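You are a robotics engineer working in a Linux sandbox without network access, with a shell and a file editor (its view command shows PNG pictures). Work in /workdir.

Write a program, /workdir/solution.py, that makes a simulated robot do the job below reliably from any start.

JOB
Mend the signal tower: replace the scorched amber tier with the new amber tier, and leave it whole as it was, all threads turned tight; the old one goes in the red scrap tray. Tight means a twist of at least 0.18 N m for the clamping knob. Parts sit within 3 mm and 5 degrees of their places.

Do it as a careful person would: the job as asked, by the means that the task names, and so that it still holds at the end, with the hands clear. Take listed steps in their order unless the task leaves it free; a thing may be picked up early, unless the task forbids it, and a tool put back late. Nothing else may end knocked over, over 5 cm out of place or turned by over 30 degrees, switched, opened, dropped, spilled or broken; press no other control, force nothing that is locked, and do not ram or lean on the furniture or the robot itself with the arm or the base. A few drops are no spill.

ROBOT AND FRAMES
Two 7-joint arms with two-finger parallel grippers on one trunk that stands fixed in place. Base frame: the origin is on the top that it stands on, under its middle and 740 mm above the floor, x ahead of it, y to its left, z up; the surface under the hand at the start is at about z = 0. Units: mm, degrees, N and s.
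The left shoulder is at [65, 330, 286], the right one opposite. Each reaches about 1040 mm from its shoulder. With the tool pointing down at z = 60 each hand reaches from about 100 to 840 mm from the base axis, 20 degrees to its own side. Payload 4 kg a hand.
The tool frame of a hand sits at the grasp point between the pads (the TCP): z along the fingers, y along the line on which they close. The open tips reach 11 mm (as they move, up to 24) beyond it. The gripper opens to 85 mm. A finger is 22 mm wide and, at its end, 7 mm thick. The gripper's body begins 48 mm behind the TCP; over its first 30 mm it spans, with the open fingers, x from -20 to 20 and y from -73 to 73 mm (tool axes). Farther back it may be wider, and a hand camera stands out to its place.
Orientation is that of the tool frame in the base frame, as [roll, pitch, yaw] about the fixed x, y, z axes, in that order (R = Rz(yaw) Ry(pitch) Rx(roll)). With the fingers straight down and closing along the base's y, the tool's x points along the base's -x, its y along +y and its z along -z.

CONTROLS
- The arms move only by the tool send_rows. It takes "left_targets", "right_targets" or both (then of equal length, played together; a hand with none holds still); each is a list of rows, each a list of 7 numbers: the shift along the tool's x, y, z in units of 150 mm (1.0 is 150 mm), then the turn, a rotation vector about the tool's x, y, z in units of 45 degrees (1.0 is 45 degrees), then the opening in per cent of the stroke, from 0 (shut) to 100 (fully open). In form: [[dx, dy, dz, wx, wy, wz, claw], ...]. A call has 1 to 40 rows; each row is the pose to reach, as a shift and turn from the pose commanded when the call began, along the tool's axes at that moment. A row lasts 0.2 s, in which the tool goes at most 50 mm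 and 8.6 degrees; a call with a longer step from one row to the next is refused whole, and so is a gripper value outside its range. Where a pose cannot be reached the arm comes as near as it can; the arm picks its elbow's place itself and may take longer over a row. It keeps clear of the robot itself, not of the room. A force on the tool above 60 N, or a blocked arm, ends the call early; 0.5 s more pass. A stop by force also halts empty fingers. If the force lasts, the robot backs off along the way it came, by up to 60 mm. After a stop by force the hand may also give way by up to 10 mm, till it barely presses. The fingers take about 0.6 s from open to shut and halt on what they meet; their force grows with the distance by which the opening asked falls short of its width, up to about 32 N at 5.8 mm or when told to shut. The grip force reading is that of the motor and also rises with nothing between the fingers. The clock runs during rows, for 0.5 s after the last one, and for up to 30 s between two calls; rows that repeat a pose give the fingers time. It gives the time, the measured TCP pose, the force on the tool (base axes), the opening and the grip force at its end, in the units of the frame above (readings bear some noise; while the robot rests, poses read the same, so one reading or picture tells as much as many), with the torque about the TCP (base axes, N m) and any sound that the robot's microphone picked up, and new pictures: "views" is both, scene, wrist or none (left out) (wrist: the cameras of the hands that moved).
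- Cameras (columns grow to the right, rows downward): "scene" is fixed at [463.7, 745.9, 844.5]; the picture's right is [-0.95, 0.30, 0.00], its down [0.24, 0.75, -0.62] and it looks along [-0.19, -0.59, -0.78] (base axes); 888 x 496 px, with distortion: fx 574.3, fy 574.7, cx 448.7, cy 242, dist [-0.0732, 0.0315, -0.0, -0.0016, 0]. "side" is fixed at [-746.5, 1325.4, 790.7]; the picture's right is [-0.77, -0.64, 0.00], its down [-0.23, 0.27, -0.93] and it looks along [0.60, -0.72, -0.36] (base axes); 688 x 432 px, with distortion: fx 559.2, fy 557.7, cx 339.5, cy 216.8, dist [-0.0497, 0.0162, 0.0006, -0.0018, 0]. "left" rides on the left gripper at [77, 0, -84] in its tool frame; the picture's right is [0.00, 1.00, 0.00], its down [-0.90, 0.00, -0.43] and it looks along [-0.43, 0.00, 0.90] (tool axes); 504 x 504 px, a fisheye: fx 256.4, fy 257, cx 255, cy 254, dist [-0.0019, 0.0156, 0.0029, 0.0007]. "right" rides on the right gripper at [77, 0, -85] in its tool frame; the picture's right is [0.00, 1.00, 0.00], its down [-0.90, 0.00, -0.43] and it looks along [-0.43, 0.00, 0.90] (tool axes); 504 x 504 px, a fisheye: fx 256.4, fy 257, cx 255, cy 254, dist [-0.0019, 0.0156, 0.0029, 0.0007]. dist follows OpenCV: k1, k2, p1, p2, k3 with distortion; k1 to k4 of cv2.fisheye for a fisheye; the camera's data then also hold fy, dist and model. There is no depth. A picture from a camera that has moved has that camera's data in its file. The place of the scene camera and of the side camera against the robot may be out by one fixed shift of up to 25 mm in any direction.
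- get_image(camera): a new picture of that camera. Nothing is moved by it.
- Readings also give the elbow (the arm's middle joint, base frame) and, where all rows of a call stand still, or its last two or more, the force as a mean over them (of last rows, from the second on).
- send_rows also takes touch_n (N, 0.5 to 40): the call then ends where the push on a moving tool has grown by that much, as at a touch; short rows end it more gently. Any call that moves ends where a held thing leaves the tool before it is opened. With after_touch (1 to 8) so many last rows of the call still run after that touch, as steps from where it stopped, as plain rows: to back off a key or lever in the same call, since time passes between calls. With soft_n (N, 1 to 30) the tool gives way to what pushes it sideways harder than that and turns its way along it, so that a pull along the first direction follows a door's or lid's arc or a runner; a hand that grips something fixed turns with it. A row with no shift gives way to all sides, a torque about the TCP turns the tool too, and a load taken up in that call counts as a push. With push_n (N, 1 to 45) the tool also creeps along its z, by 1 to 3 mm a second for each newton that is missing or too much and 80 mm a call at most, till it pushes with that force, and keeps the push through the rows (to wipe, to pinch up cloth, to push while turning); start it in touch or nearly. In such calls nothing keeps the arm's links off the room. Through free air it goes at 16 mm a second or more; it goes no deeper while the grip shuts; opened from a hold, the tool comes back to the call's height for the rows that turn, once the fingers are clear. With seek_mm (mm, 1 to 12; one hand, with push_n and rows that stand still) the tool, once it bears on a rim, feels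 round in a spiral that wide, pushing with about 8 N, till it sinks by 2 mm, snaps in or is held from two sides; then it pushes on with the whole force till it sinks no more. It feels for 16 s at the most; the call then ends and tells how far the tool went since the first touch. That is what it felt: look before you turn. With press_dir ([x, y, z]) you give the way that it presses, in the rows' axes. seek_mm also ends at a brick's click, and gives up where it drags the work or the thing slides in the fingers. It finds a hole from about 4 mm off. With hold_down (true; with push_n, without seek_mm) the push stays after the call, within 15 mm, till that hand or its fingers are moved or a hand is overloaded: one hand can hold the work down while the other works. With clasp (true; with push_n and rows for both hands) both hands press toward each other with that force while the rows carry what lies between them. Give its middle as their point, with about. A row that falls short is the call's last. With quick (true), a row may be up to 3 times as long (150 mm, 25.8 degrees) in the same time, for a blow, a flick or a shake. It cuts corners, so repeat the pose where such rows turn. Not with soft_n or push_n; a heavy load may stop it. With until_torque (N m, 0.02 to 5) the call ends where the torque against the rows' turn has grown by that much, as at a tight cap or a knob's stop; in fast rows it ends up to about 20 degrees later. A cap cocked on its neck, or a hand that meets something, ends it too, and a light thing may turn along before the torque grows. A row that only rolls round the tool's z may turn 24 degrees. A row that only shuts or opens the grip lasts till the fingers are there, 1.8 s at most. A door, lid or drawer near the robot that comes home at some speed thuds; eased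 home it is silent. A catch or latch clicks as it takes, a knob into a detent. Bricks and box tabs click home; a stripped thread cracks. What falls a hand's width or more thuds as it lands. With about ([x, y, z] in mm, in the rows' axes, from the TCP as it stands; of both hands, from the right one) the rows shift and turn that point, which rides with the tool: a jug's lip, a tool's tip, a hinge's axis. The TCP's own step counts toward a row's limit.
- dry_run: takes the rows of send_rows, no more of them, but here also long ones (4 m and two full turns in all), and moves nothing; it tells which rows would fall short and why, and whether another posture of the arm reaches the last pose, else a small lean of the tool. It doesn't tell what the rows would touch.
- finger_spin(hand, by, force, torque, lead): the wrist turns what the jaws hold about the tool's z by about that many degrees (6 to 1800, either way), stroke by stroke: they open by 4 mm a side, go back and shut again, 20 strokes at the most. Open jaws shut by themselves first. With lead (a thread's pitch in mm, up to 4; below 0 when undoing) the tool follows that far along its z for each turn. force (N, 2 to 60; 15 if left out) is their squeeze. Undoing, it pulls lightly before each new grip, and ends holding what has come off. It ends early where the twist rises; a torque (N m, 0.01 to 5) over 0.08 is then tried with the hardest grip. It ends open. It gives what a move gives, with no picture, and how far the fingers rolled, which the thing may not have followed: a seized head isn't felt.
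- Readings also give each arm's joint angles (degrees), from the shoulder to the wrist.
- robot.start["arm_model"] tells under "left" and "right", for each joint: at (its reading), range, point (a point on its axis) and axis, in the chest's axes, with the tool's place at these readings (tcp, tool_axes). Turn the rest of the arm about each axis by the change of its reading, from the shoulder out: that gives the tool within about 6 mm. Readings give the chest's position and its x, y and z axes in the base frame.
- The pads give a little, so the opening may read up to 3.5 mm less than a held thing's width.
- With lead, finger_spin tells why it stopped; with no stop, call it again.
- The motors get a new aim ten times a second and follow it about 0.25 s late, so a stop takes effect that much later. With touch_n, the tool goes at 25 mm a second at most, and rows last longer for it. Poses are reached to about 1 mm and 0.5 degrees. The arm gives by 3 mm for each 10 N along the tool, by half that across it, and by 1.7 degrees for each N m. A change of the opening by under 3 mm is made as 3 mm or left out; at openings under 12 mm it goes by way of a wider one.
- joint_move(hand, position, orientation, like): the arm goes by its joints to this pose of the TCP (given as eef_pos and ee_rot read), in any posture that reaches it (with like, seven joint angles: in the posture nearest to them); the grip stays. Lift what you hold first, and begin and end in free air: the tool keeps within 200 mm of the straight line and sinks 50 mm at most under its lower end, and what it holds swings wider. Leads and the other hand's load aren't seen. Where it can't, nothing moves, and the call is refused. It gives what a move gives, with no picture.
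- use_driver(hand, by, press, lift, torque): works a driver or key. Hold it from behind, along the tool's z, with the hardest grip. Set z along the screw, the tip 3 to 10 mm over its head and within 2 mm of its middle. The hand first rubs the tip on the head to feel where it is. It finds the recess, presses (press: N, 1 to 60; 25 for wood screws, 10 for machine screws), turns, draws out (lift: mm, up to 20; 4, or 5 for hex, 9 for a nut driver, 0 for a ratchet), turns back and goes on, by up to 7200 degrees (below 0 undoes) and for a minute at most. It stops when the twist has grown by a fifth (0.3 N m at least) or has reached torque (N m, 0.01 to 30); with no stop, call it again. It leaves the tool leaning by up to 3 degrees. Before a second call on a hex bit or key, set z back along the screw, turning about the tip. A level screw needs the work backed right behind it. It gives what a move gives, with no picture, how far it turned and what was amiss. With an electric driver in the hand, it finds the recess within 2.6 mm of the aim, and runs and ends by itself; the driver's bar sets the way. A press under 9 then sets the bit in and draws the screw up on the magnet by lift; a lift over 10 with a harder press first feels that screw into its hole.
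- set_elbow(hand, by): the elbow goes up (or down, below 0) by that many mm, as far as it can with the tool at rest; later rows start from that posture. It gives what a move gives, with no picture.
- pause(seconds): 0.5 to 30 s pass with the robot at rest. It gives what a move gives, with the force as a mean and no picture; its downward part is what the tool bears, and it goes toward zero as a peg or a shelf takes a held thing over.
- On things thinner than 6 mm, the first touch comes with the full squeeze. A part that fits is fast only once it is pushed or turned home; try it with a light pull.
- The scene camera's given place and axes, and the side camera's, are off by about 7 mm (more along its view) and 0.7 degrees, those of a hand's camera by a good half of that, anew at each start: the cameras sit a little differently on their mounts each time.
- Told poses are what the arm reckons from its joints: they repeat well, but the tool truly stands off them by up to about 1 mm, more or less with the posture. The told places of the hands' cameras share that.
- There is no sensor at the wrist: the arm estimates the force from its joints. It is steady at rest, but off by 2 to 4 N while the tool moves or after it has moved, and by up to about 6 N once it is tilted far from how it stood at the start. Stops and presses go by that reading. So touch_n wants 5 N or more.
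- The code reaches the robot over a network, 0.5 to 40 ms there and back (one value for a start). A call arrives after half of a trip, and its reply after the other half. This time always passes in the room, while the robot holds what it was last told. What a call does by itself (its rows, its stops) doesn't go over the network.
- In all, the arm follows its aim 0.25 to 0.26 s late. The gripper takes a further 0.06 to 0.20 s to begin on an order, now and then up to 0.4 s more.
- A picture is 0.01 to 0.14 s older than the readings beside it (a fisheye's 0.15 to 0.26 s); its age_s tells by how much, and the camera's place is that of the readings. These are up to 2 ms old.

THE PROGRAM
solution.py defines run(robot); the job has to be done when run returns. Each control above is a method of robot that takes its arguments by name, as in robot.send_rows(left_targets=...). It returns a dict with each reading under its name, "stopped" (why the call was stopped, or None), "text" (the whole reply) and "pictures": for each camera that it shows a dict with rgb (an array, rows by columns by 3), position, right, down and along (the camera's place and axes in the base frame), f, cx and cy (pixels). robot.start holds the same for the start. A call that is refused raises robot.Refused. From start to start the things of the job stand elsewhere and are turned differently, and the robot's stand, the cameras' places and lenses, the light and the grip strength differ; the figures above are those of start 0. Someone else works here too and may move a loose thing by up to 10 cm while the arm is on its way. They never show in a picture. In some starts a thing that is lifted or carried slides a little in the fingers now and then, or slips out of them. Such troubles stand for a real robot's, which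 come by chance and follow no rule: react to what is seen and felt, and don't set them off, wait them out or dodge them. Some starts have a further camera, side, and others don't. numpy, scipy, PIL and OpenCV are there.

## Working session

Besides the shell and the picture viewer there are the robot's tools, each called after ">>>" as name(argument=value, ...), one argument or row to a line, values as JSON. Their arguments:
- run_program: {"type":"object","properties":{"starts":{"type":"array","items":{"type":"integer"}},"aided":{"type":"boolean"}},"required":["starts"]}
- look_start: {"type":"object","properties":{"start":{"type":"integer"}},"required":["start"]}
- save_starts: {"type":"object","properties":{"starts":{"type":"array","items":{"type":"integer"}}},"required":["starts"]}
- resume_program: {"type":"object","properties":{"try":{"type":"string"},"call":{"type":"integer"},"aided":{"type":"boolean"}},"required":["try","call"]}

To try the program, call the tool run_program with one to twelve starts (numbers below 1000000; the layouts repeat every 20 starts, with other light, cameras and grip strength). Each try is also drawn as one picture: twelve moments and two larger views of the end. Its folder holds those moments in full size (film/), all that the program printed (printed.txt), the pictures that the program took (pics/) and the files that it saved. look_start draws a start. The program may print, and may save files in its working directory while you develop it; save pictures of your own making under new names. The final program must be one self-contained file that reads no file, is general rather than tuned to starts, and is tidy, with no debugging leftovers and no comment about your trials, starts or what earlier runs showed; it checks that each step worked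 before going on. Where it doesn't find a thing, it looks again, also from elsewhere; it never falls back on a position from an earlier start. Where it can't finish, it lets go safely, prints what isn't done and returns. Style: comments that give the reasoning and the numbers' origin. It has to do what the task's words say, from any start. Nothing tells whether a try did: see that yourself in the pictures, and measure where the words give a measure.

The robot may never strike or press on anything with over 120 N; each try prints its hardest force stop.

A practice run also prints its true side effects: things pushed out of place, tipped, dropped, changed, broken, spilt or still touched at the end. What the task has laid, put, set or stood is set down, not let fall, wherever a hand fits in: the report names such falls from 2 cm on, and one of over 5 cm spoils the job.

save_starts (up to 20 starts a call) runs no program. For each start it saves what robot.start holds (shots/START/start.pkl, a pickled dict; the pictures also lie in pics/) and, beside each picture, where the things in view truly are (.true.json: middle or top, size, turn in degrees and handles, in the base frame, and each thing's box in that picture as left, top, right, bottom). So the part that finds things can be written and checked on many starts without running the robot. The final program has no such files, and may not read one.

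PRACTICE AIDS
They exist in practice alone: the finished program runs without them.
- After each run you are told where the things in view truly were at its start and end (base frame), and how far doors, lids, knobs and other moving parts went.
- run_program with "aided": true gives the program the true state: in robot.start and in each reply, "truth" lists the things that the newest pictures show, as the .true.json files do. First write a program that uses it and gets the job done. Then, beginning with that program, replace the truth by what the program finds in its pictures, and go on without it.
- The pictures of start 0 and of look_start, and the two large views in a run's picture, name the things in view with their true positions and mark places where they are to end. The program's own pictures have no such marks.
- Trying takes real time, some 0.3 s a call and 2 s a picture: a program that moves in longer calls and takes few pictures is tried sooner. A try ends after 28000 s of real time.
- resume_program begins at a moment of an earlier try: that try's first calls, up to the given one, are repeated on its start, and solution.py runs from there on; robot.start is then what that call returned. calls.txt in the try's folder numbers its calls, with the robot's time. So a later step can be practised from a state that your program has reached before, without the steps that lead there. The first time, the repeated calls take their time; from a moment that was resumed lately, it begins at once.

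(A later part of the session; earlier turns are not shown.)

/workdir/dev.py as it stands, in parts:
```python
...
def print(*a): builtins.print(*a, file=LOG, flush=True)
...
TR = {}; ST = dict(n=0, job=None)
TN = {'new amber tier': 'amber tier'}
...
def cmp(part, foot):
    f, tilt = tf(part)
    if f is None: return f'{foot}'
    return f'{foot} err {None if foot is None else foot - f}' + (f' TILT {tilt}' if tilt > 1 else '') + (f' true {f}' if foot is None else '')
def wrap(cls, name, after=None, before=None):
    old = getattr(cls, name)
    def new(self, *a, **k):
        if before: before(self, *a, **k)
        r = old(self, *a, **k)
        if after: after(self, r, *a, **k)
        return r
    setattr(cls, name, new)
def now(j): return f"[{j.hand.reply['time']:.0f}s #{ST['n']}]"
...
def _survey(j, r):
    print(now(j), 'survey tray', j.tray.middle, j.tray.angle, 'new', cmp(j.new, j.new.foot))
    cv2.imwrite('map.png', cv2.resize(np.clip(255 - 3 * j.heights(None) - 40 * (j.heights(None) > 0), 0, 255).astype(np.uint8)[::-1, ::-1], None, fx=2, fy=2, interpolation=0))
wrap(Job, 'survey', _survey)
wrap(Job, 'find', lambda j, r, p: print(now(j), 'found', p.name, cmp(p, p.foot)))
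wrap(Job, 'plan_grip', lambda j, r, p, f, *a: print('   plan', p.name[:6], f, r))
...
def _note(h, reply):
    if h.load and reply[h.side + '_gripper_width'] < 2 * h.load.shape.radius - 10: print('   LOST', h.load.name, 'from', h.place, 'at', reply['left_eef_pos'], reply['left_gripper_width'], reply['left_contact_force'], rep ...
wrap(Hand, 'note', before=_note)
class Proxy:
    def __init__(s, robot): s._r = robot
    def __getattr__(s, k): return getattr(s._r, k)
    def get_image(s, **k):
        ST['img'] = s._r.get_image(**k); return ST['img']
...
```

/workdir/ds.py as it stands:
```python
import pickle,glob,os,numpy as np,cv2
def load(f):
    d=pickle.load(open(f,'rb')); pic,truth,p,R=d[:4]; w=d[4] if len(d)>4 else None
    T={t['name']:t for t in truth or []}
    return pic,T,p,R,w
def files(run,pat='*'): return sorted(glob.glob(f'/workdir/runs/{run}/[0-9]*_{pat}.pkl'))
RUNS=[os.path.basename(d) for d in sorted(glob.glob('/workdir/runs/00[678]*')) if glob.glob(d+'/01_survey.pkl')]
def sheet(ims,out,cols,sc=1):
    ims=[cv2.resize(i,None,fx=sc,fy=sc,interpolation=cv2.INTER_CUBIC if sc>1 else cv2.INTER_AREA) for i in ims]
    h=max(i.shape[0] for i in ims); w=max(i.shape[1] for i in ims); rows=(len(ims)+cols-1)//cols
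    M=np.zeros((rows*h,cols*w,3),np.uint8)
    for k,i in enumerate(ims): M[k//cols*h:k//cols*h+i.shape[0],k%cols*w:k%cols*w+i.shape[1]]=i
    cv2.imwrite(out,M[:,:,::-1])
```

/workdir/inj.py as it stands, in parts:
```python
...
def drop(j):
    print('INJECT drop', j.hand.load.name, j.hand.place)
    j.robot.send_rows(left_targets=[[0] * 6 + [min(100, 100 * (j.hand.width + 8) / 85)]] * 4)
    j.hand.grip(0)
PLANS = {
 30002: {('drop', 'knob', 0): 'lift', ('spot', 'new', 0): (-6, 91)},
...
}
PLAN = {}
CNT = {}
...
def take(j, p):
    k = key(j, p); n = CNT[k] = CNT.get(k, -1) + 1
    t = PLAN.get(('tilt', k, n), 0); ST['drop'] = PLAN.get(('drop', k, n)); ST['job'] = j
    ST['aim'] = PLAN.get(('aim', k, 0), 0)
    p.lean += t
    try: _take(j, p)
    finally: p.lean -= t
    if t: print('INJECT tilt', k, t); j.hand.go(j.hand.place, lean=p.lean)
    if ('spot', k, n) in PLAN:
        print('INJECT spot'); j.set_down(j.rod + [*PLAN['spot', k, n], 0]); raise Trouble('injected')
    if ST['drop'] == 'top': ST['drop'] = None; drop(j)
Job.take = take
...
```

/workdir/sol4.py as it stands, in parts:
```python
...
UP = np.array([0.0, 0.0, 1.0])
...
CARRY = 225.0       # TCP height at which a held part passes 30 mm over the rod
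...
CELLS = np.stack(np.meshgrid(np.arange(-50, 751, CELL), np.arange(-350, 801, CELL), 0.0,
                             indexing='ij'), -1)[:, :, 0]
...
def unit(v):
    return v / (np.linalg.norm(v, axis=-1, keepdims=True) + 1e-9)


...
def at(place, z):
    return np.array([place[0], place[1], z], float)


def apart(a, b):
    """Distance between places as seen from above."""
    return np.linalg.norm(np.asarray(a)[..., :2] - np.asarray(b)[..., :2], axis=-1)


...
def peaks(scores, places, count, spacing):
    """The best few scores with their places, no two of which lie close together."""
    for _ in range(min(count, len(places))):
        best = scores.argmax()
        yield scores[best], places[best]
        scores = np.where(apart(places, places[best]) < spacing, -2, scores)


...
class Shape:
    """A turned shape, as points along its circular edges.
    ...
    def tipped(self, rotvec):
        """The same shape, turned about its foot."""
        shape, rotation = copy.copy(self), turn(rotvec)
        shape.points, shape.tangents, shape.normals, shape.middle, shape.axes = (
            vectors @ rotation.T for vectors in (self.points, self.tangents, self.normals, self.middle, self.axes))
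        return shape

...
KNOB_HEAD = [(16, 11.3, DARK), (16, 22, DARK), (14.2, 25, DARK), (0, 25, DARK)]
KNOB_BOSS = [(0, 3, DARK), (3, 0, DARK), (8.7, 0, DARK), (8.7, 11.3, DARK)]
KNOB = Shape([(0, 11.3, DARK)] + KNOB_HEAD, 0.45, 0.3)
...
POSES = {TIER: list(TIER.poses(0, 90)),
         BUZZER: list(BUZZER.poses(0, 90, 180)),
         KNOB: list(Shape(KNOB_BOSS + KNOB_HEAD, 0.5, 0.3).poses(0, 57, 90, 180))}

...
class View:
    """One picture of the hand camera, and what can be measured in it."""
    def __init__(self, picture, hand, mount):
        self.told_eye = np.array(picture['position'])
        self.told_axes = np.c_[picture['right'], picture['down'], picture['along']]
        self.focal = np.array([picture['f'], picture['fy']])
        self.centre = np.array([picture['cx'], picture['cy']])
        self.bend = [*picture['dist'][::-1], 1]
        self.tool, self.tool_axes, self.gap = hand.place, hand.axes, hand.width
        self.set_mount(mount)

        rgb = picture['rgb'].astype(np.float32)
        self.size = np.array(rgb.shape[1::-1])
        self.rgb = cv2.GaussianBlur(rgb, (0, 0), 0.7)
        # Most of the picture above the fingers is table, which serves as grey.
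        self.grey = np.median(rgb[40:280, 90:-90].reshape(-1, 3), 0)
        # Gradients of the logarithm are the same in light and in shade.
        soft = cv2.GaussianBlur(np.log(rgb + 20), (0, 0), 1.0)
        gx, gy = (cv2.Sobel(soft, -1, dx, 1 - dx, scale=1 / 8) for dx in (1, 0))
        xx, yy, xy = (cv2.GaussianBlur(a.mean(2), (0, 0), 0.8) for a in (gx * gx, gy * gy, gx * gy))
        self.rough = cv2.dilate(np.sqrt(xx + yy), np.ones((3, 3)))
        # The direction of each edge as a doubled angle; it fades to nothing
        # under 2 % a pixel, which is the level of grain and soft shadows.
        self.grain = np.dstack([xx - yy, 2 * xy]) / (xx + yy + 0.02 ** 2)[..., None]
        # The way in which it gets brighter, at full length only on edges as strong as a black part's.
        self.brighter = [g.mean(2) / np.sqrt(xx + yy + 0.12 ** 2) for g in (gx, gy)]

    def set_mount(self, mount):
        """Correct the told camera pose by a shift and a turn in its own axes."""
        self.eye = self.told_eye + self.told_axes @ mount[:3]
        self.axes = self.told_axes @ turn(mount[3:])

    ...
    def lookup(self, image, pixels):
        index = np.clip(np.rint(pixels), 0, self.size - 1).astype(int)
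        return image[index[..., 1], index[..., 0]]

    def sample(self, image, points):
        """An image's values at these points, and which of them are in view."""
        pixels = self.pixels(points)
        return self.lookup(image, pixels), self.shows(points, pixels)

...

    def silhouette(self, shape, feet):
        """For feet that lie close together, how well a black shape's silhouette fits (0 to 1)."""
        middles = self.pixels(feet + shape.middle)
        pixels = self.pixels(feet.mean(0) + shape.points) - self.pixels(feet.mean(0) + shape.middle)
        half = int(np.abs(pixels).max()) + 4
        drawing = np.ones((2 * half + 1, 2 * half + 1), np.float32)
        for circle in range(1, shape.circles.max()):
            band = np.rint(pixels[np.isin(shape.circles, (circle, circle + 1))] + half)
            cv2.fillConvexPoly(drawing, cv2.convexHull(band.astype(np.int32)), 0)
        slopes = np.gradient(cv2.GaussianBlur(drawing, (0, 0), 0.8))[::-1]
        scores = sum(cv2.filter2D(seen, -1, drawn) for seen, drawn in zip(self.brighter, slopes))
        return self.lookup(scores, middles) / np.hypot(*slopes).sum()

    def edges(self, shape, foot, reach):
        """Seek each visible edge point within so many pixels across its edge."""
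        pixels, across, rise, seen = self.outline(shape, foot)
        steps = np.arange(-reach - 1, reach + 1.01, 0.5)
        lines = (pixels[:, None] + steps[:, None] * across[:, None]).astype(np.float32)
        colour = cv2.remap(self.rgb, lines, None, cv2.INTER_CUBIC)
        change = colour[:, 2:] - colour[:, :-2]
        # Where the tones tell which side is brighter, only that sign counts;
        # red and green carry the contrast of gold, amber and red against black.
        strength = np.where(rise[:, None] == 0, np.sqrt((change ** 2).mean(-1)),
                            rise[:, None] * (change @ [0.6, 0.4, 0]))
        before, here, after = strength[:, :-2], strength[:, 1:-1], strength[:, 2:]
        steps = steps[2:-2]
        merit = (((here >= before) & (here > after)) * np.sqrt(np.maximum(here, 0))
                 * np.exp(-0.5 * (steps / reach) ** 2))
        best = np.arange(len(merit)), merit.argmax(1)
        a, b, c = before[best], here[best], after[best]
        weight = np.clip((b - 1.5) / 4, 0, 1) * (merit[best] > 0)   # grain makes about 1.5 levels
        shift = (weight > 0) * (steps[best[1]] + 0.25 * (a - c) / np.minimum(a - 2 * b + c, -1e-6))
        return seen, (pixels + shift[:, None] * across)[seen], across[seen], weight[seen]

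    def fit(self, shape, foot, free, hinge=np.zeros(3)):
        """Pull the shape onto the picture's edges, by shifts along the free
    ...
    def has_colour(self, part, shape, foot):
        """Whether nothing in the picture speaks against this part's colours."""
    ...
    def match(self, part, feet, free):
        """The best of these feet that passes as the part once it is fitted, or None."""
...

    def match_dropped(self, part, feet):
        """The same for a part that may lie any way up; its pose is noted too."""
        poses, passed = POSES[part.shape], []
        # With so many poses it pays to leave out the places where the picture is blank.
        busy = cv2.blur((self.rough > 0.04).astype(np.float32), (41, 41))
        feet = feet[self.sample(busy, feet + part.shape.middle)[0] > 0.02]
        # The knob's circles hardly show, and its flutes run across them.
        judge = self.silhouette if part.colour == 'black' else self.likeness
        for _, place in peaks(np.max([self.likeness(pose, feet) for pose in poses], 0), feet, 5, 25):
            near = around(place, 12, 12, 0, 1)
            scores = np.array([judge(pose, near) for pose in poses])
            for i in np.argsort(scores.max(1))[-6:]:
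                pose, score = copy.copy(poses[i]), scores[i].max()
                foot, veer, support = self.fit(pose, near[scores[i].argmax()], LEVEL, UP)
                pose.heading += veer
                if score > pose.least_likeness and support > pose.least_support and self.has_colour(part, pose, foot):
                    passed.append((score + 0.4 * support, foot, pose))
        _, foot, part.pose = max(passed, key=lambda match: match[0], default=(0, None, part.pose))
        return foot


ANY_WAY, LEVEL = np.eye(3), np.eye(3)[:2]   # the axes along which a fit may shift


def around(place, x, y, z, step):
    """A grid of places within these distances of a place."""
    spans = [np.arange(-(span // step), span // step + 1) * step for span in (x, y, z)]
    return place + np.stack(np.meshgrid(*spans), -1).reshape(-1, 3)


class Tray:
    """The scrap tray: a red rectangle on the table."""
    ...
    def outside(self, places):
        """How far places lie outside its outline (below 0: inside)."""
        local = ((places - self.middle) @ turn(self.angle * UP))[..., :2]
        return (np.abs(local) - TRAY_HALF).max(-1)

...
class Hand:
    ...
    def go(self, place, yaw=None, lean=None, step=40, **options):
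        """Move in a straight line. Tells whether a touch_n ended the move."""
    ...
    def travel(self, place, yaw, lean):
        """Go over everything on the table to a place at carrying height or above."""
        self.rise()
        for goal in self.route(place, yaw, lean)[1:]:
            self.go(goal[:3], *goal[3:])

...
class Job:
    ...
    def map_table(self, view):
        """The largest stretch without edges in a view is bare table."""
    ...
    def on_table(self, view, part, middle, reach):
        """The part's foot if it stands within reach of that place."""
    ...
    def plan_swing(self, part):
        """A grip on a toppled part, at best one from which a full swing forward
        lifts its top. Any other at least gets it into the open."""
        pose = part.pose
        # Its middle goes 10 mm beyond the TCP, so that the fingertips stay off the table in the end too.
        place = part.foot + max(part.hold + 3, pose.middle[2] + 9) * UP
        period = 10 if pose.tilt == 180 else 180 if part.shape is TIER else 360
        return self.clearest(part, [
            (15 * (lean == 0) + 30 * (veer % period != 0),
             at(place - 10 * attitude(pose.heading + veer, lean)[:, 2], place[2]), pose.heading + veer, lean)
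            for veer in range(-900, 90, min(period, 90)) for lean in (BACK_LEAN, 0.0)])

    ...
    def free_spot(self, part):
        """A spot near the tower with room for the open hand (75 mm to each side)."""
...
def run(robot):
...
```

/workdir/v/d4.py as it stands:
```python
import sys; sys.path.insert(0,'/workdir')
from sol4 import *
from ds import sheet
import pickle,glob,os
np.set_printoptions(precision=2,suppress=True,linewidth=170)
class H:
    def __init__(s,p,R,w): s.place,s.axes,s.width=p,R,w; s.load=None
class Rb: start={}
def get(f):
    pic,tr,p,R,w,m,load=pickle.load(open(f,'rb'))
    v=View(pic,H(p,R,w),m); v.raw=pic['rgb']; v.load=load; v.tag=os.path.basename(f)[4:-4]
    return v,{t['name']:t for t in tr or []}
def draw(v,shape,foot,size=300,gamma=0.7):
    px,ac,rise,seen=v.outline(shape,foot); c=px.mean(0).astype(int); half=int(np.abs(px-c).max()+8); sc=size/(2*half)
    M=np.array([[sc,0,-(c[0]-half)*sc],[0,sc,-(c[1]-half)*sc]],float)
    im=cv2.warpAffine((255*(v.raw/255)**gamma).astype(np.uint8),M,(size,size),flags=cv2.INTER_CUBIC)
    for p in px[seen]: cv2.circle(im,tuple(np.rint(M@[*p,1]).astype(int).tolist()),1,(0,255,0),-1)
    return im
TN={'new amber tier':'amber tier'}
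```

```bash
cd /workdir; python3 - <<'E'
s=open('sol4.py').read()
def rep(a,b,n=1):
    global s
    assert s.count(a)==n,(s.count(a),a)
    s=s.replace(a,b)
a=s.index('    def silhouette(self'); b=s.index('    def edges(self')
s=s[:a]+'''    def silhouette(self, shape, feet):
        """For feet that lie close together, how well a black shape's silhouette fits (0 to 1)."""
        middles, foot = feet + shape.middle, feet.mean(0)
        pixels = self.pixels(foot + shape.points) - self.pixels(foot + shape.middle)
        drawing = np.zeros((400, 400), np.uint8)
        for circle in range(1, shape.circles.max()):
            band = pixels[np.isin(shape.circles, (circle, circle + 1))]
            cv2.fillConvexPoly(drawing, cv2.convexHull(np.rint(band + 200).astype(np.int32)), 1)
        contour = cv2.findContours(drawing, cv2.RETR_EXTERNAL, cv2.CHAIN_APPROX_NONE)[0][0][:, 0] - 200
        outward = unit(np.roll(contour, 2, 0) - np.roll(contour, -2, 0))[:, ::-1] * [1, -1]
        nearness = 1 / np.linalg.norm(middles - self.eye, axis=1)
        contours = self.pixels(middles)[:, None] + contour * (nearness / nearness.mean())[:, None, None]
        return (self.lookup(self.brighter, contours) * outward).sum(-1).mean(-1)

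'''+s[b:]
rep('''        self.brighter = [g.mean(2) / np.sqrt(xx + yy + 0.12 ** 2) for g in (gx, gy)]
''','''        self.brighter = np.dstack([gx.mean(2), gy.mean(2)]) / np.sqrt(xx + yy + 0.12 ** 2)[..., None]
''')
open('sol4.py','w').write(s)
E
cd v; cat > g9.py <<'E'
from d4 import *
from multiprocessing import Pool
import time,sys
cv2.setNumThreads(1)
POS=POSES[KNOB]
def one(f):
    d=pickle.load(open(f,'rb'))
    if d[6]['name']!='clamping knob' or '50018/02' in f and int(f.split('/')[-1][:3])>22: return
    v,T=get(f); t=T.get('clamping knob')
    if not t: return
    c=at(t['centre'],0); res={}
    for mode,off in enumerate(([2,-2,0],[-8,9,0])):
        near=around(c+off,16,16,0,1); out=[]
        for s in POS:
            sc=v.silhouette(s,near); foot=near[sc.argmax()]
            out.append([sc.max(),0,0,0,*foot])
        out=np.array(out)
        for i in set(np.argsort(out[:,0])[-6:])|{0,len(POS)-1}:
            foot,veer,sup=v.fit(POS[i],out[i,4:],LEVEL,UP); out[i,1:3]=sup; out[i,3]=apart(foot,out[i,4:])
        out[0,2]=v.fit(KNOB,out[0,4:],LEVEL,UP)[2]
        res[mode]=out
    return f,t,v.tag,v.load['axis'],res
if __name__=='__main__':
    if len(sys.argv)>1:
        with Pool(2) as p: R=[r for r in p.map(one,sorted(glob.glob('/workdir/runs/036*/0*.pkl'))) if r]
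        pickle.dump(R,open('g9.pkl','wb'))
    R=pickle.load(open('g9.pkl','rb'))
    for mode in (0,1):
     for col,b in ((1,0),(1,0.03),(1,0.06),(2,0)):
      for k in (0.2,0.4):
        s=f'm{mode} c{col} b{b:.2f} k={k:.2f} '; W=[]
        for tt in (0,90,180):
            for tags in (('far',),('over',),('near',),('reach',)):
                rs=[r for r in R if r[1]['tilt']==tt and r[2] in tags]; ok=0
                for r in rs:
                    o=r[4][mode]; S=o[:,0]+k*o[:,col]; S[0]+=b; sh=POS[S.argmax()]
                    good=sh.tilt==tt and (tt!=90 or (abs((sh.heading-r[1]['yaw']-90+90)%180-90)<20))
                    ok+=good; W.append(o[S.argmax()][[0,col,3]])
                s+=f' {tt}{tags[0][0]}:{ok}/{len(rs)}'
        print(s,np.percentile(W,[0,5,50],axis=0)[:,:2].T.ravel())
E
time python3 g9.py go
```

```text
m0 c1 b0.00 k=0.20  0f:2/3 0o:2/3 0n:6/6 0r:11/11 90f:6/7 90o:7/7 90n:14/14 90r:18/18 180f:2/2 180o:2/2 180n:4/4 180r:4/4 [0.71 0.75 0.84 0.39 0.45 0.55]
m0 c1 b0.00 k=0.40  0f:2/3 0o:3/3 0n:6/6 0r:11/11 90f:6/7 90o:7/7 90n:14/14 90r:18/18 180f:2/2 180o:2/2 180n:4/4 180r:4/4 [0.71 0.75 0.84 0.39 0.45 0.55]
m0 c1 b0.03 k=0.20  0f:3/3 0o:3/3 0n:6/6 0r:11/11 90f:6/7 90o:7/7 90n:14/14 90r:18/18 180f:2/2 180o:2/2 180n:4/4 180r:4/4 [0.71 0.75 0.84 0.39 0.45 0.55]
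m0 c1 b0.03 k=0.40  0f:3/3 0o:3/3 0n:6/6 0r:11/11 90f:6/7 90o:7/7 90n:14/14 90r:18/18 180f:2/2 180o:2/2 180n:4/4 180r:4/4 [0.71 0.75 0.84 0.39 0.45 0.55]
m0 c1 b0.06 k=0.20  0f:3/3 0o:3/3 0n:6/6 0r:11/11 90f:6/7 90o:7/7 90n:14/14 90r:18/18 180f:1/2 180o:2/2 180n:4/4 180r:4/4 [0.71 0.75 0.84 0.39 0.45 0.55]
m0 c1 b0.06 k=0.40  0f:3/3 0o:3/3 0n:6/6 0r:11/11 90f:6/7 90o:7/7 90n:14/14 90r:18/18 180f:2/2 180o:2/2 180n:4/4 180r:4/4 [0.71 0.75 0.84 0.39 0.45 0.55]
m0 c2 b0.00 k=0.20  0f:3/3 0o:3/3 0n:6/6 0r:11/11 90f:6/7 90o:7/7 90n:14/14 90r:18/18 180f:2/2 180o:2/2 180n:4/4 180r:4/4 [0.71 0.75 0.84 0.39 0.45 0.56]
m0 c2 b0.00 k=0.40  0f:3/3 0o:3/3 0n:6/6 0r:11/11 90f:6/7 90o:7/7 90n:14/14 90r:18/18 180f:2/2 180o:2/2 180n:4/4 180r:4/4 [0.71 0.75 0.84 0.39 0.45 0.56]
m1 c1 b0.00 k=0.20  0f:1/3 0o:2/3 0n:5/6 0r:11/11 90f:7/7 90o:7/7 90n:14/14 90r:18/18 180f:2/2 180o:2/2 180n:4/4 180r:4/4 [0.71 0.74 0.83 0.34 0.43 0.55]
m1 c1 b0.00 k=0.40  0f:1/3 0o:3/3 0n:6/6 0r:11/11 90f:7/7 90o:7/7 90n:14/14 90r:18/18 180f:2/2 180o:2/2 180n:4/4 180r:4/4 [0.71 0.74 0.83 0.39 0.45 0.55]
m1 c1 b0.03 k=0.20  0f:3/3 0o:3/3 0n:6/6 0r:11/11 90f:7/7 90o:7/7 90n:14/14 90r:18/18 180f:2/2 180o:2/2 180n:4/4 180r:4/4 [0.71 0.74 0.83 0.39 0.45 0.54]
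m1 c1 b0.03 k=0.40  0f:3/3 0o:3/3 0n:6/6 0r:11/11 90f:7/7 90o:7/7 90n:14/14 90r:18/18 180f:2/2 180o:2/2 180n:4/4 180r:4/4 [0.71 0.74 0.83 0.39 0.45 0.54]
m1 c1 b0.06 k=0.20  0f:3/3 0o:3/3 0n:6/6 0r:11/11 90f:5/7 90o:7/7 90n:14/14 90r:17/18 180f:1/2 180o:1/2 180n:4/4 180r:4/4 [0.71 0.74 0.82 0.35 0.44 0.54]
m1 c1 b0.06 k=0.40  0f:3/3 0o:3/3 0n:6/6 0r:11/11 90f:7/7 90o:7/7 90n:14/14 90r:18/18 180f:2/2 180o:1/2 180n:4/4 180r:4/4 [0.71 0.74 0.83 0.39 0.45 0.54]
m1 c2 b0.00 k=0.20  0f:2/3 0o:3/3 0n:6/6 0r:11/11 90f:7/7 90o:7/7 90n:14/14 90r:18/18 180f:2/2 180o:2/2 180n:4/4 180r:4/4 [0.71 0.74 0.83 0.39 0.46 0.56]
m1 c2 b0.00 k=0.40  0f:3/3 0o:3/3 0n:6/6 0r:11/11 90f:7/7 90o:7/7 90n:14/14 90r:18/18 180f:2/2 180o:2/2 180n:4/4 180r:4/4 [0.71 0.74 0.83 0.39 0.46 0.56]
real	0m43.862s
user	1m23.288s
sys	0m0.763s
```

```bash
cd /workdir; python3 - <<'E'
s=open('sol4.py').read()
def rep(a,b,n=1):
    global s
    assert s.count(a)==n,(s.count(a),a)
    s=s.replace(a,b)
a=s.index('    def match_dropped(self'); b=s.index('\n\nANY_WAY, LEVEL')
s=s[:a]+'''    def match_dropped(self, part, feet):
        """The same for a part that may lie any way up; its pose is noted too."""
        poses, passed = POSES[part.shape], []
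        # With so many poses it pays to leave out the places where the picture is blank.
        busy = cv2.blur((self.rough > 0.04).astype(np.float32), (41, 41))
        feet = feet[self.sample(busy, feet + part.shape.middle)[0] > 0.02]
        likeness = np.array([self.likeness(pose, feet) for pose in poses])
        for _, place in peaks(likeness.max(0), feet, 6, 25):
            near, scores = feet[apart(feet, place) < 16], likeness[:, apart(feet, place) < 16]
            if part.colour == 'black':      # its circles hardly show, and its flutes run across them
                near = around(place, 16, 16, 0, 1)
                scores = np.array([self.silhouette(pose, near) for pose in poses])
            for i in np.argsort(scores.max(1))[-6:]:
                pose, score = copy.copy(poses[i]), scores[i].max()
                foot, veer, support = self.fit(pose, near[scores[i].argmax()], LEVEL, UP)
                pose.heading += veer
                if score > pose.least_likeness and support > pose.least_support and self.has_colour(part, pose, foot):
                    # A near tie goes to the upright pose.
                    passed.append((score + 0.4 * support + 0.03 * (pose.tilt == 0), foot, pose))
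        _, foot, part.pose = max(passed, key=lambda match: match[0], default=(0, None, part.pose))
        return foot
'''+s[b:]
rep("Shape(KNOB_BOSS + KNOB_HEAD, 0.5, 0.3)","Shape(KNOB_BOSS + KNOB_HEAD, 0.65, 0.3)")
open('sol4.py','w').write(s)
E
cd v; sed -i 's/^J=Job/cv2.setNumThreads(1)\nJ=Job/' g8.py; time python3 g8.py 'clamping knob' 'buzzer' 'new amber tier'
```

```text
      tart50018/018_over.pkl clamping knob 0 55.0 -> 57 105 [ 0.11 -3.77]
clamping   0 | far 3/3 e1.3/1.9 h0 | over 2/3 e0.8/1.1 h0 | near 6/6 e0.7/1.1 h0 | reach 11/11 e0.6/1.4 h0 
      start50018/007_far.pkl clamping knob 90 -79.0 -> 57 91 [-2.34 -0.87]
clamping  90 | far 6/7 e0.9/2.2 h3 | over 7/7 e0.8/1.4 h3 | near 14/14 e0.6/1.8 h2 | reach 18/18 e0.4/1.3 h3 
clamping 180 | far 2/2 e1.5/1.8 h0 | over 2/2 e0.8/1.0 h0 | near 4/4 e0.8/1.2 h0 | reach 4/4 e0.4/0.5 h0 
buzzer     0 | far 2/2 e1.8/2.4 h0 | over 2/2 e1.5/1.6 h0 | near 4/4 e0.6/1.0 h0 | reach 13/13 e0.9/1.3 h0 
      start50000/036_far.pkl buzzer 90 -19.0 -> 90 118 [24.86 23.75]
      start50000/048_far.pkl buzzer 90 160.0 -> 90 108 [24.44 24.5 ]
      start50003/075_far.pkl buzzer 90 270.0 -> 90 272 [ 1.02 13.99]
      start50018/034_far.pkl buzzer 90 -89.0 -> 0 0 [ 1.8  -1.46]
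      start50018/040_far.pkl buzzer 90 270.0 -> 90 89 None
      start50019/032_far.pkl buzzer 90 10.0 -> 90 190 None
      start50019/044_far.pkl buzzer 90 9.0 -> 90 11 None
      tart50000/033_over.pkl buzzer 90 -19.0 -> 0 0 None
      tart50000/045_over.pkl buzzer 90 160.0 -> 180 0 None
      tart50003/066_over.pkl buzzer 90 270.0 -> 180 0 None
      tart50012/031_over.pkl buzzer 90 80.0 -> 0 0 None
      tart50018/031_over.pkl buzzer 90 -89.0 -> 0 0 None
      tart50000/034_near.pkl buzzer 90 -19.0 -> 0 0 None
      tart50000/046_near.pkl buzzer 90 160.0 -> 180 0 None
      tart50012/032_near.pkl buzzer 90 80.0 -> 0 0 None
      tart50012/033_near.pkl buzzer 90 80.0 -> 0 0 None
      tart50018/032_near.pkl buzzer 90 -89.0 -> 0 0 None
      tart50018/033_near.pkl buzzer 90 -89.0 -> 0 0 None
      tart50018/039_near.pkl buzzer 90 270.0 -> 90 89 None
      tart50019/030_near.pkl buzzer 90 10.0 -> 90 191 None
      art50000/037_reach.pkl buzzer 90 -19.0 -> 90 118 None
      art50000/049_reach.pkl buzzer 90 160.0 -> 90 108 None
      art50018/035_reach.pkl buzzer 90 -89.0 -> 0 0 None
      art50018/042_reach.pkl buzzer 90 270.0 -> 90 89 None
buzzer    90 | far 3/10 e0.9/2.7 h4 | over 5/10 e1.2/1.7 h2 | near 12/20 e0.9/2.6 h3 | reach 14/18 e1.4/2.9 h4 
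      start50000/042_far.pkl buzzer 180 -40.0 -> 0 0 [0.85 0.26]
      tart50000/040_near.pkl buzzer 180 -40.0 -> 0 0 [-0.38 -1.88]
      art50000/043_reach.pkl buzzer 180 -40.0 -> 0 0 [-1.41 -2.4 ]
buzzer   180 | far 2/3 e1.2/1.5 h0 | over 3/3 e0.8/1.9 h0 | near 5/6 e0.8/1.3 h0 | reach 5/6 e1.1/1.5 h0 
      art50016/003_reach.pkl new amber tier 0 44.0 -> 0 0 None
new ambe   0 | far 3/3 e1.7/3.5 h0 | over 3/3 e0.9/2.4 h0 | near 6/6 e1.3/1.8 h0 | reach 17/18 e1.6/3.1 h0 
      tart50009/004_over.pkl new amber tier 90 220.0 -> 0 -2 None
      tart50003/017_near.pkl new amber tier 90 250.0 -> 90 250 None
      art50000/020_reach.pkl new amber tier 90 210.0 -> 90 30 None
      art50016/009_reach.pkl new amber tier 90 -10.0 -> 90 350 None
new ambe  90 | far 12/12 e1.0/3.0 h2 | over 11/12 e0.8/2.8 h1 | near 23/24 e0.8/2.0 h1 | reach 20/22 e0.8/1.6 h1 
new ambe 180 | far 2/2 e1.2/1.8 h0 | over 2/2 e0.6/1.0 h0 | near 4/4 e0.6/1.1 h0 | reach 4/4 e1.7/2.8 h0 
time 1.7725769437592604
real	4m36.769s
user	8m40.518s
sys	0m2.107s
```

```bash
cd /workdir; python3 - <<'E'
s=open('sol4.py').read()
a=s.index('        likeness = np.array([self.likeness(pose, feet) for pose in poses])'); b=s.index('        _, foot, part.pose = max(')
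s=s[:a]+'''        # The knob's circles hardly show when it lies, and its flutes run across them.
        judge = self.silhouette if part.colour == 'black' else self.likeness
        for _, place in peaks(np.max([self.likeness(pose, feet) for pose in poses], 0), feet, 6, 25):
            near = around(place, 15, 15, 0, 1.5)
            scores = np.array([judge(pose, near) for pose in poses])
            for i in np.argsort(scores.max(1))[-6:]:
                foot, veer, support = self.fit(poses[i], near[scores[i].argmax()], LEVEL, UP)
                pose = poses[i].tipped(veer * UP)
                pose.heading += veer
                score = max(scores[i].max(), judge(pose, foot[None])[0])
                if score > pose.least_likeness and support > pose.least_support and self.has_colour(part, pose, foot):
                    # A near tie goes to the upright pose.
                    passed.append((score + 0.4 * support + 0.03 * (pose.tilt == 0), foot, pose))
'''+s[b:]
open('sol4.py','w').write(s)
E
cd v; cat > g10.py <<'E'
from d4 import *
J=Job(Rb()); ims=[]
for f,nm in [('50000/036_far','buzzer'),('50000/033_over','buzzer'),('50003/066_over','buzzer'),('50018/031_over','buzzer'),('50012/032_near','buzzer'),('50018/033_near','buzzer'),('50000/037_reach','buzzer'),('50018/035_reach','buzzer'),('50009/004_over','amber tier'),('50003/017_near','amber tier'),('50000/020_reach','amber tier'),('50016/009_reach','amber tier')]:
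    v,T=get(f'/workdir/runs/036_start{f}.pkl'); t=T[nm]; part=J.buzzer if nm=='buzzer' else J.new
    near=around(at(t['centre'],0),4,4,0,1); ps=[p for p in POSES[part.shape] if p.tilt==90 and abs((p.heading-t['yaw'])%180-90)<9]
    sc=np.array([v.likeness(p,near) for p in ps]); i,j=np.unravel_index(sc.argmax(),sc.shape)
    foot,veer,sup=v.fit(ps[i],near[j],LEVEL,UP); p=ps[i].tipped(veer*UP)
    im=draw(v,p,foot); cv2.putText(im,f'L{sc.max():.2f} {v.likeness(p,foot[None])[0]:.2f} S{sup:.2f} c{v.has_colour(part,p,foot)}',(3,14),0,0.5,(255,0,0),1); ims.append(im)
sheet(ims,'g10.png',6)
E
python3 g10.py
```

```text
(no output)
```

View /workdir/v/g10.png

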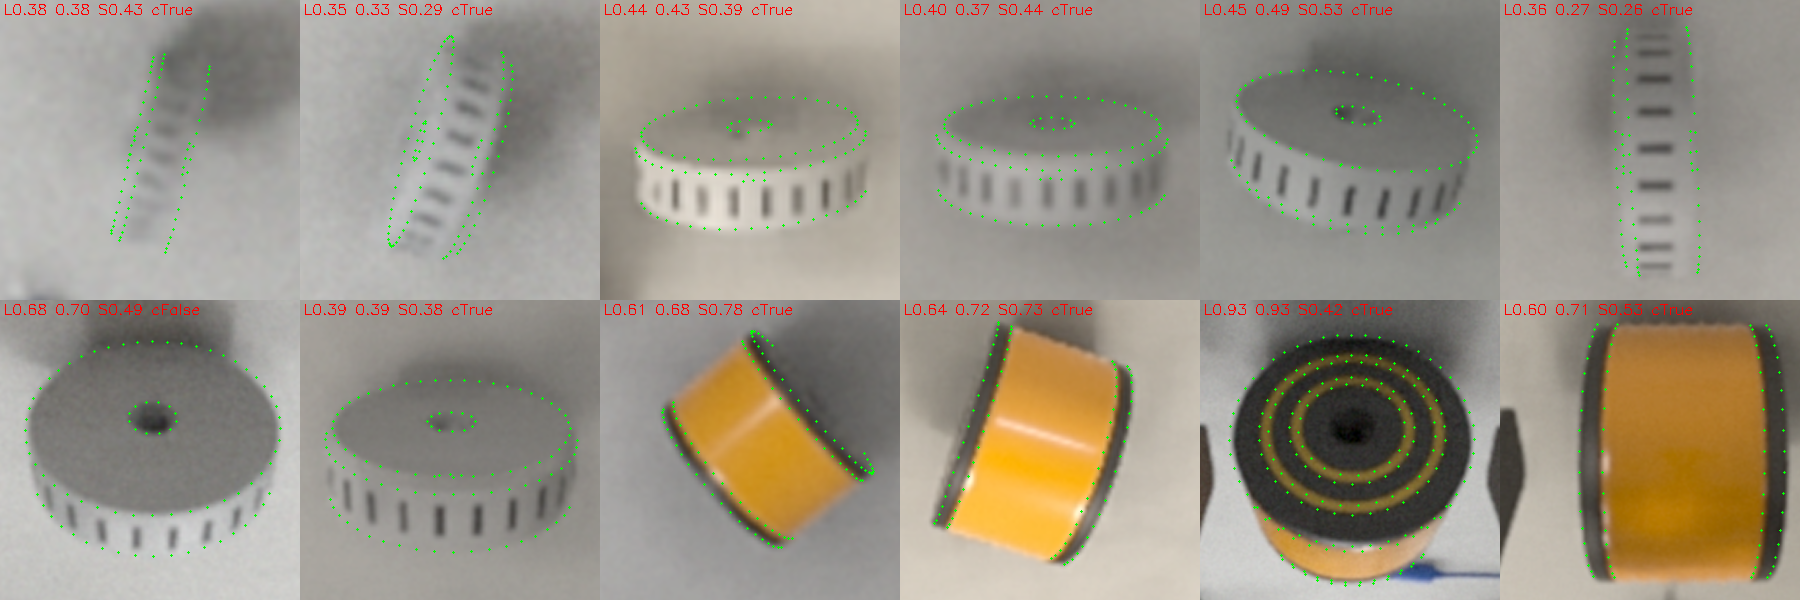

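```bash
cd /workdir; python3 - <<'E'
s=open('sol4.py').read()
a="(15 * (lean == 0) + 30 * (veer % period != 0),"
assert a in s
s=s.replace(a,"(15 * (lean == 0) + 30 * ((veer - 180) % period != 0),")
open('sol4.py','w').write(s)
E
ls runs/016_start32003/*.pkl | xargs -n1 basename | tr '\n' ' '; ls -d runs/01[1346]*; python3 - <<'E'
import pickle
d=pickle.load(open('/workdir/runs/016_start32003/003_survey.pkl','rb')); print(d[1] and [t['name'] for t in d[1]])
E
head -20 runs/016_start32003/log.txt
```

```text
001_lookouts.pkl 002_lookouts.pkl 003_survey.pkl 004_survey.pkl 005_survey.pkl 006_survey.pkl 007_survey.pkl 008_views.pkl 009_reach_tower.pkl 010_set_down.pkl 011_set_down.pkl 012_views.pkl 013_views.pkl 014_reach_tower.pkl 015_set_down.pkl 016_set_down.pkl 017_views.pkl 018_views.pkl 019_reach_tower.pkl 020_set_down.pkl 021_set_down.pkl 022_views.pkl 023_views.pkl 024_reach_tower.pkl 025_scrap.pkl 026_set_down.pkl 027_set_down.pkl 028_views.pkl 029_views.pkl 030_reach_table.pkl 031_reach_table.pkl 032_aims.pkl 033_aims.pkl 034_views.pkl 035_views.pkl 036_reach_table.pkl 037_reach_table.pkl 038_aims.pkl 039_aims.pkl 040_views.pkl 041_views.pkl 042_reach_table.pkl 043_reach_table.pkl 044_aims.pkl 045_aims.pkl 046_views.pkl 047_views.pkl 048_reach_table.pkl 049_reach_table.pkl 050_aims.pkl 051_aims.pkl 052_aims.pkl 053_views.pkl runs/011_start10016
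runs/011_start11017
runs/011_start12019
runs/011_start20000
runs/011_start20101
runs/011_start20202
runs/011_start20303
runs/011_start20404
runs/011_start4009
runs/011_start6011
runs/011_start8014
runs/011_start9015
runs/013_start30000
runs/013_start30001
runs/013_start30002
runs/013_start30003
runs/013_start30004
runs/013_start30005
runs/013_start30006
runs/013_start30007
runs/013_start30008
runs/013_start30009
runs/013_start30010
runs/013_start30011
runs/014_start30002
runs/014_start30006
runs/014_start30010
runs/014_start30011
runs/014_start31012
runs/014_start31013
runs/014_start31014
runs/014_start31015
runs/014_start31016
runs/014_start31017
runs/014_start31018
runs/014_start31019
runs/016_start30002
runs/016_start30006
runs/016_start30010
runs/016_start30011
runs/016_start31013
runs/016_start31014
runs/016_start31019
runs/016_start32000
runs/016_start32001
runs/016_start32003
runs/016_start32005
runs/016_start32007
['green tier', 'amber tier', 'red tier', 'buzzer', 'clamping knob', 'scorched amber tier', 'red scrap tray', 'scrap tray', 'tower leaflet', 'blue plug', 'red plug']
[15s #2] tower [365.  278.5   0. ] 2
   cal clampi [364.9 279.3 161.7] err [-0.1 -0.7  2.2] mount [0.0, -0.67, 1.41, 0.03, 0.0, 0.0] rod [364.9 279.3]
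   cal clampi [365.1 280.8 162.8] err [0.1 0.8 3.3] mount [0.28, -1.37, 2.17, 0.06, -0.2, -0.1] rod [364.7 280.2]
   cal clampi [363.7 280.9 158.4] err [-1.3  0.9 -1.1] mount [0.65, -1.42, 1.84, 0.06, -0.36, -0.07] rod [364.7 280.2]
   cal clampi [364.5 280.1 159.5] err [-0.5  0.1 -0. ] mount [0.42, -1.3, 1.8, 0.05, -0.29, -0.08] rod [364.6 280.1]
   cal clampi [365.  280.1 161.1] err [-0.   0.1  1.6] mount [0.49, -1.32, 1.97, 0.05, -0.31, -0.08] rod [364.6 280.2]
[35s #7] survey tray [370. 470.   0.] 0 new [409.8 139.7   0. ] err [-0.2  0.7  0. ]
[41s #8] found clamping knob [364.4 280.2 159.9] err [-0.6  0.2  0.4]
   cal clampi [364.  280.1 159.5] err [-1.   0.1  0. ] mount [0.3, -1.54, 1.84, -0.03, -0.25, -0.07] rod [364.5 280.1]
   spin 115.2 [364.8 280.  188.3] 47.2 -790.0 None 49.90960036851129
   spin 186.8 [364.6 279.9 190.9] 47.2 -720.0 None 49.69947639670527
   spin 256.5 [364.5 279.5 198.1] 31.6 -720.0 it has come off its thread and is still held 49.70174531418784
[261s #9] took clamping knob 31.6 [71.2, 49.8, 113.0, 118.2, -44.7, 87.6, -175.2]
   plan clampi [490. 220.   0.] (-90, np.float64(0.0))
   stock [365. 470.] []
   hand [266s #10] [490.1 220.4 198.1] err [ 0.1  0.4 -0.4] rel [ -0.1   0.5 -27.2] tilt 2.0 lean 0 w 31.6
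   hand [270s #11] [490.  220.2  55.4] err [ 0.   0.2 -0.1] rel [ -0.3   0.5 -27. ] tilt 2.4 lean 0 w 31.6
   go {'step': 5, 'touch_n': 8} to [490.3 219.7  17. ] at [490.4 220.2  27.1] F [0.3, 0.2, 0.9] T [-0.02, 0.2, 0.0] stopped in row 14 (left hand): the force on the to
   plan clampi [490.1 220.7   0. ] (-90, 0.0)
[280s #12] found clamping knob [489.8 220.8   0. ] err [-0.2 -0.2 -0.5]
```

```bash
cd /workdir/v; cat > g11.py <<'E'
# false positives of match_dropped in wide views, and the nominal decisions v3 vs v4
from d4 import *
import re,time,sys
from multiprocessing import Pool
cv2.setNumThreads(1)
def job_for(run):
    J=Job(Rb()); L=open(run+'/log.txt').read()
    m=re.search(r'survey tray \[\s*(\S+)\s+(\S+).*?\] (\d+)',L); J.tray=Tray(np.array([float(m[1]),float(m[2]),0]),int(m[3]))
    fs=sorted(glob.glob(run+'/0*_survey.pkl')+glob.glob(run+'/0*_lookouts.pkl')[:2]); v,T=get(fs[0])
    J.rod=at(T['green tier']['centre'],0); vs=[get(f) for f in fs]
    for v,T in vs:
        v.set_mount(vs[-1][0].told_eye*0 if False else pickle.load(open(fs[-1],'rb'))[5]); J.map_table(v)
    new=[T['amber tier']['centre'] for v,T in vs if 'amber tier' in T][0]
    J.bare|=(apart(CELLS,new)<65)|(J.tray.outside(CELLS)<35)
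    return J,vs
def one(run):
    J,vs=job_for(run); out=[]
    PN={'clamping knob':J.knob,'buzzer':J.buzzer,'red tier':J.red,'amber tier':J.new,'scorched amber tier':J.old}
    for v,T in vs:
        for n,p in PN.items():
            if n in T: p.foot=at(T[n]['centre'],T[n]['centre'][2]-T[n]['size'][2]/2)
    for k in (0,3):
        v,T=vs[k]
        for p in (J.knob,J.buzzer,J.red):
            log=[]; old=View.has_colour
            fit0=View.fit
            def fit(s,*a): r=fit0(s,*a); log.append([r[2]]); return r
            View.fit=fit
            p.dropped=True; t0=time.time(); foot=J.on_table(v,p,J.rod,450); p.dropped=False; View.fit=fit0
            if foot is not None:
                sc=(v.silhouette if p is J.knob else v.likeness)(p.pose,foot[None])[0]; sup=v.fit(p.pose,foot,LEVEL)[2]
                out.append((run[-5:],k,p.name,foot,p.pose.tilt,round(sc,2),round(sup,2),draw(v,p.pose,foot,200)))
            print(run[-5:],k,p.name,foot,out[-1][4:7] if foot is not None else '',round(time.time()-t0),flush=True); p.pose=p.shape
    return out
if __name__=='__main__':
    runs=['/workdir/runs/'+r for r in ('016_start32000','016_start32001','016_start32003','016_start32005','016_start32007','016_start31013','016_start31014','016_start31019')]
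    with Pool(2) as p: R=sum(p.map(one,runs),[])
    ims=[]
    for r in R: cv2.putText(r[7],f'{r[2][:6]} {r[4]} {r[5]} {r[6]}',(3,14),0,0.45,(255,0,0),1); ims.append(r[7])
    sheet(ims,'g11.png',8)
E
time timeout 570 python3 g11.py
```

```text
32000 0 clamping knob None  81
32001 0 clamping knob None  81
32001 0 buzzer [321.6 239.8   0. ] (90, np.float64(0.68), np.float64(0.53)) 34
32000 0 buzzer [554.34 -21.49   0.  ] (90, np.float64(0.7), np.float64(0.33)) 36
32001 0 red tier None  64
32000 0 red tier None  65
32001 3 clamping knob None  45
32000 3 clamping knob None  47
32001 3 buzzer [362.41 278.44   0.  ] (90, np.float64(0.65), np.float64(0.45)) 22
32000 3 buzzer [521.12  63.24   0.  ] (90, np.float64(0.66), np.float64(0.52)) 21
32001 3 red tier None  40
32000 3 red tier None  40
32003 0 clamping knob None  69
32005 0 clamping knob None  86
32003 0 buzzer [612.95 100.46   0.  ] (90, np.float64(0.71), np.float64(0.4)) 31
32005 0 buzzer [801.98 330.82   0.  ] (90, np.float64(0.82), np.float64(0.39)) 37
32003 0 red tier None  60
32005 0 red tier None  72
32003 3 clamping knob None  48
32003 3 buzzer [360.43 326.82   0.  ] (90, np.float64(0.66), np.float64(0.43)) 22
32005 3 clamping knob None  47
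32005 3 buzzer [399.4  292.99   0.  ] (90, np.float64(0.74), np.float64(0.42)) 21
32003 3 red tier None  41
real	9m30.022s
user	0m0.641s
sys	0m0.137s
```

```bash
cd /workdir; pkill -f g11.py; python3 - <<'E'
s=open('sol4.py').read()
def rep(a,b,n=1):
    global s
    assert s.count(a)==n,(s.count(a),a)
    s=s.replace(a,b)
rep("BUZZER.poses(0, 90, 180)","BUZZER.poses(0, 180)")
rep('''                if score > pose.least_likeness and support > pose.least_support and self.has_colour(part, pose, foot):
''','''                if score > pose.least_likeness and support > 0.3 and self.has_colour(part, pose, foot):
''')
open('sol4.py','w').write(s)
d=open('dev.py').read()
d=d.replace("print(now(j), 'found', p.name, cmp(p, p.foot))","print(now(j), 'found', p.name, cmp(p, p.foot), p.dropped and (p.pose.tilt, round(p.pose.heading)))")
d=d.replace("if h.load and reply[h.side + '_gripper_width'] < 2 * h.load.shape.radius - 10:","if h.load and reply[h.side + '_gripper_width'] < 10:")
d=d.replace("class Proxy:","""wrap(Job, 'swing', lambda j, r, p: print(now(j), 'swung', p.name, j.hand.pose()))
def _ot(j, r, v, p, m, reach):
    if p.dropped: print('   dropped?', now(j), p.name[:6], reach, cmp(p, r), p.pose.tilt, round(p.pose.heading), TR.get(TN.get(p.name, p.name), {}).get('yaw', -90) + 90)
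wrap(Job, 'on_table', _ot)
class Proxy:""")
open('dev.py','w').write(d)
i=open('inj.py').read()
a=i.index('PLANS = {'); b=i.index('PLAN = {}')
i=i[:a]+'''# topple: (offset from the rod or None for a free spot, yaw, lean, z)
PLANS = {
 60000: {('topple', 'new', 0): (None, -90, -30, 70)},
 60001: {('topple', 'knob', 0): (None, -90, 45, 70)},
 60002: {('topple', 'red', 0): (None, -120, 70, 110)},
 60003: {('topple', 'knob', 1): (None, -120, 70, 120)},
 60004: {('topple', 'old', 0): (None, -60, -30, 90)},
 60005: {('topple', 'buzzer', 0): (None, -120, 70, 200)},
 60006: {('topple', 'new', 0): ((-60, -110), -150, -20, 225)},
 60007: {('topple', 'knob', 0): ((-20, -110), -90, 10, 225)},
 60008: {('topple', 'red', 1): ((-90, -60), -70, 65, 130)},
 60009: {('topple', 'buzzer', 1): ((0, -30), -90, 0, 225)},
 60010: {('topple', 'knob', 1): ((0, -22), -90, 0, 225)},
 60011: {('topple', 'red', 0): ((0, -34), -90, 0, 225)},
}
'''+i[b:]
i=i.replace("    if ST['drop'] == 'top':","""    if ('topple', k, n) in PLAN:
        off, yaw, lean, z = PLAN['topple', k, n]
        spot = j.free_spot(p) if off is None else j.rod + [*off, 0]
        j.hand.travel(at(spot, CARRY), yaw, lean); j.hand.go(at(spot, z), step=25); p.foot = at(spot, 0) if apart(spot, j.rod) > 60 else p.foot; drop(j)
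    if ST['drop'] == 'top':""")
open('inj.py','w').write(i)
E
cat sol4.py dev.py inj.py > solution.py; python3 -c "import solution"; rm -f log.txt
```

```text
(no output)
```

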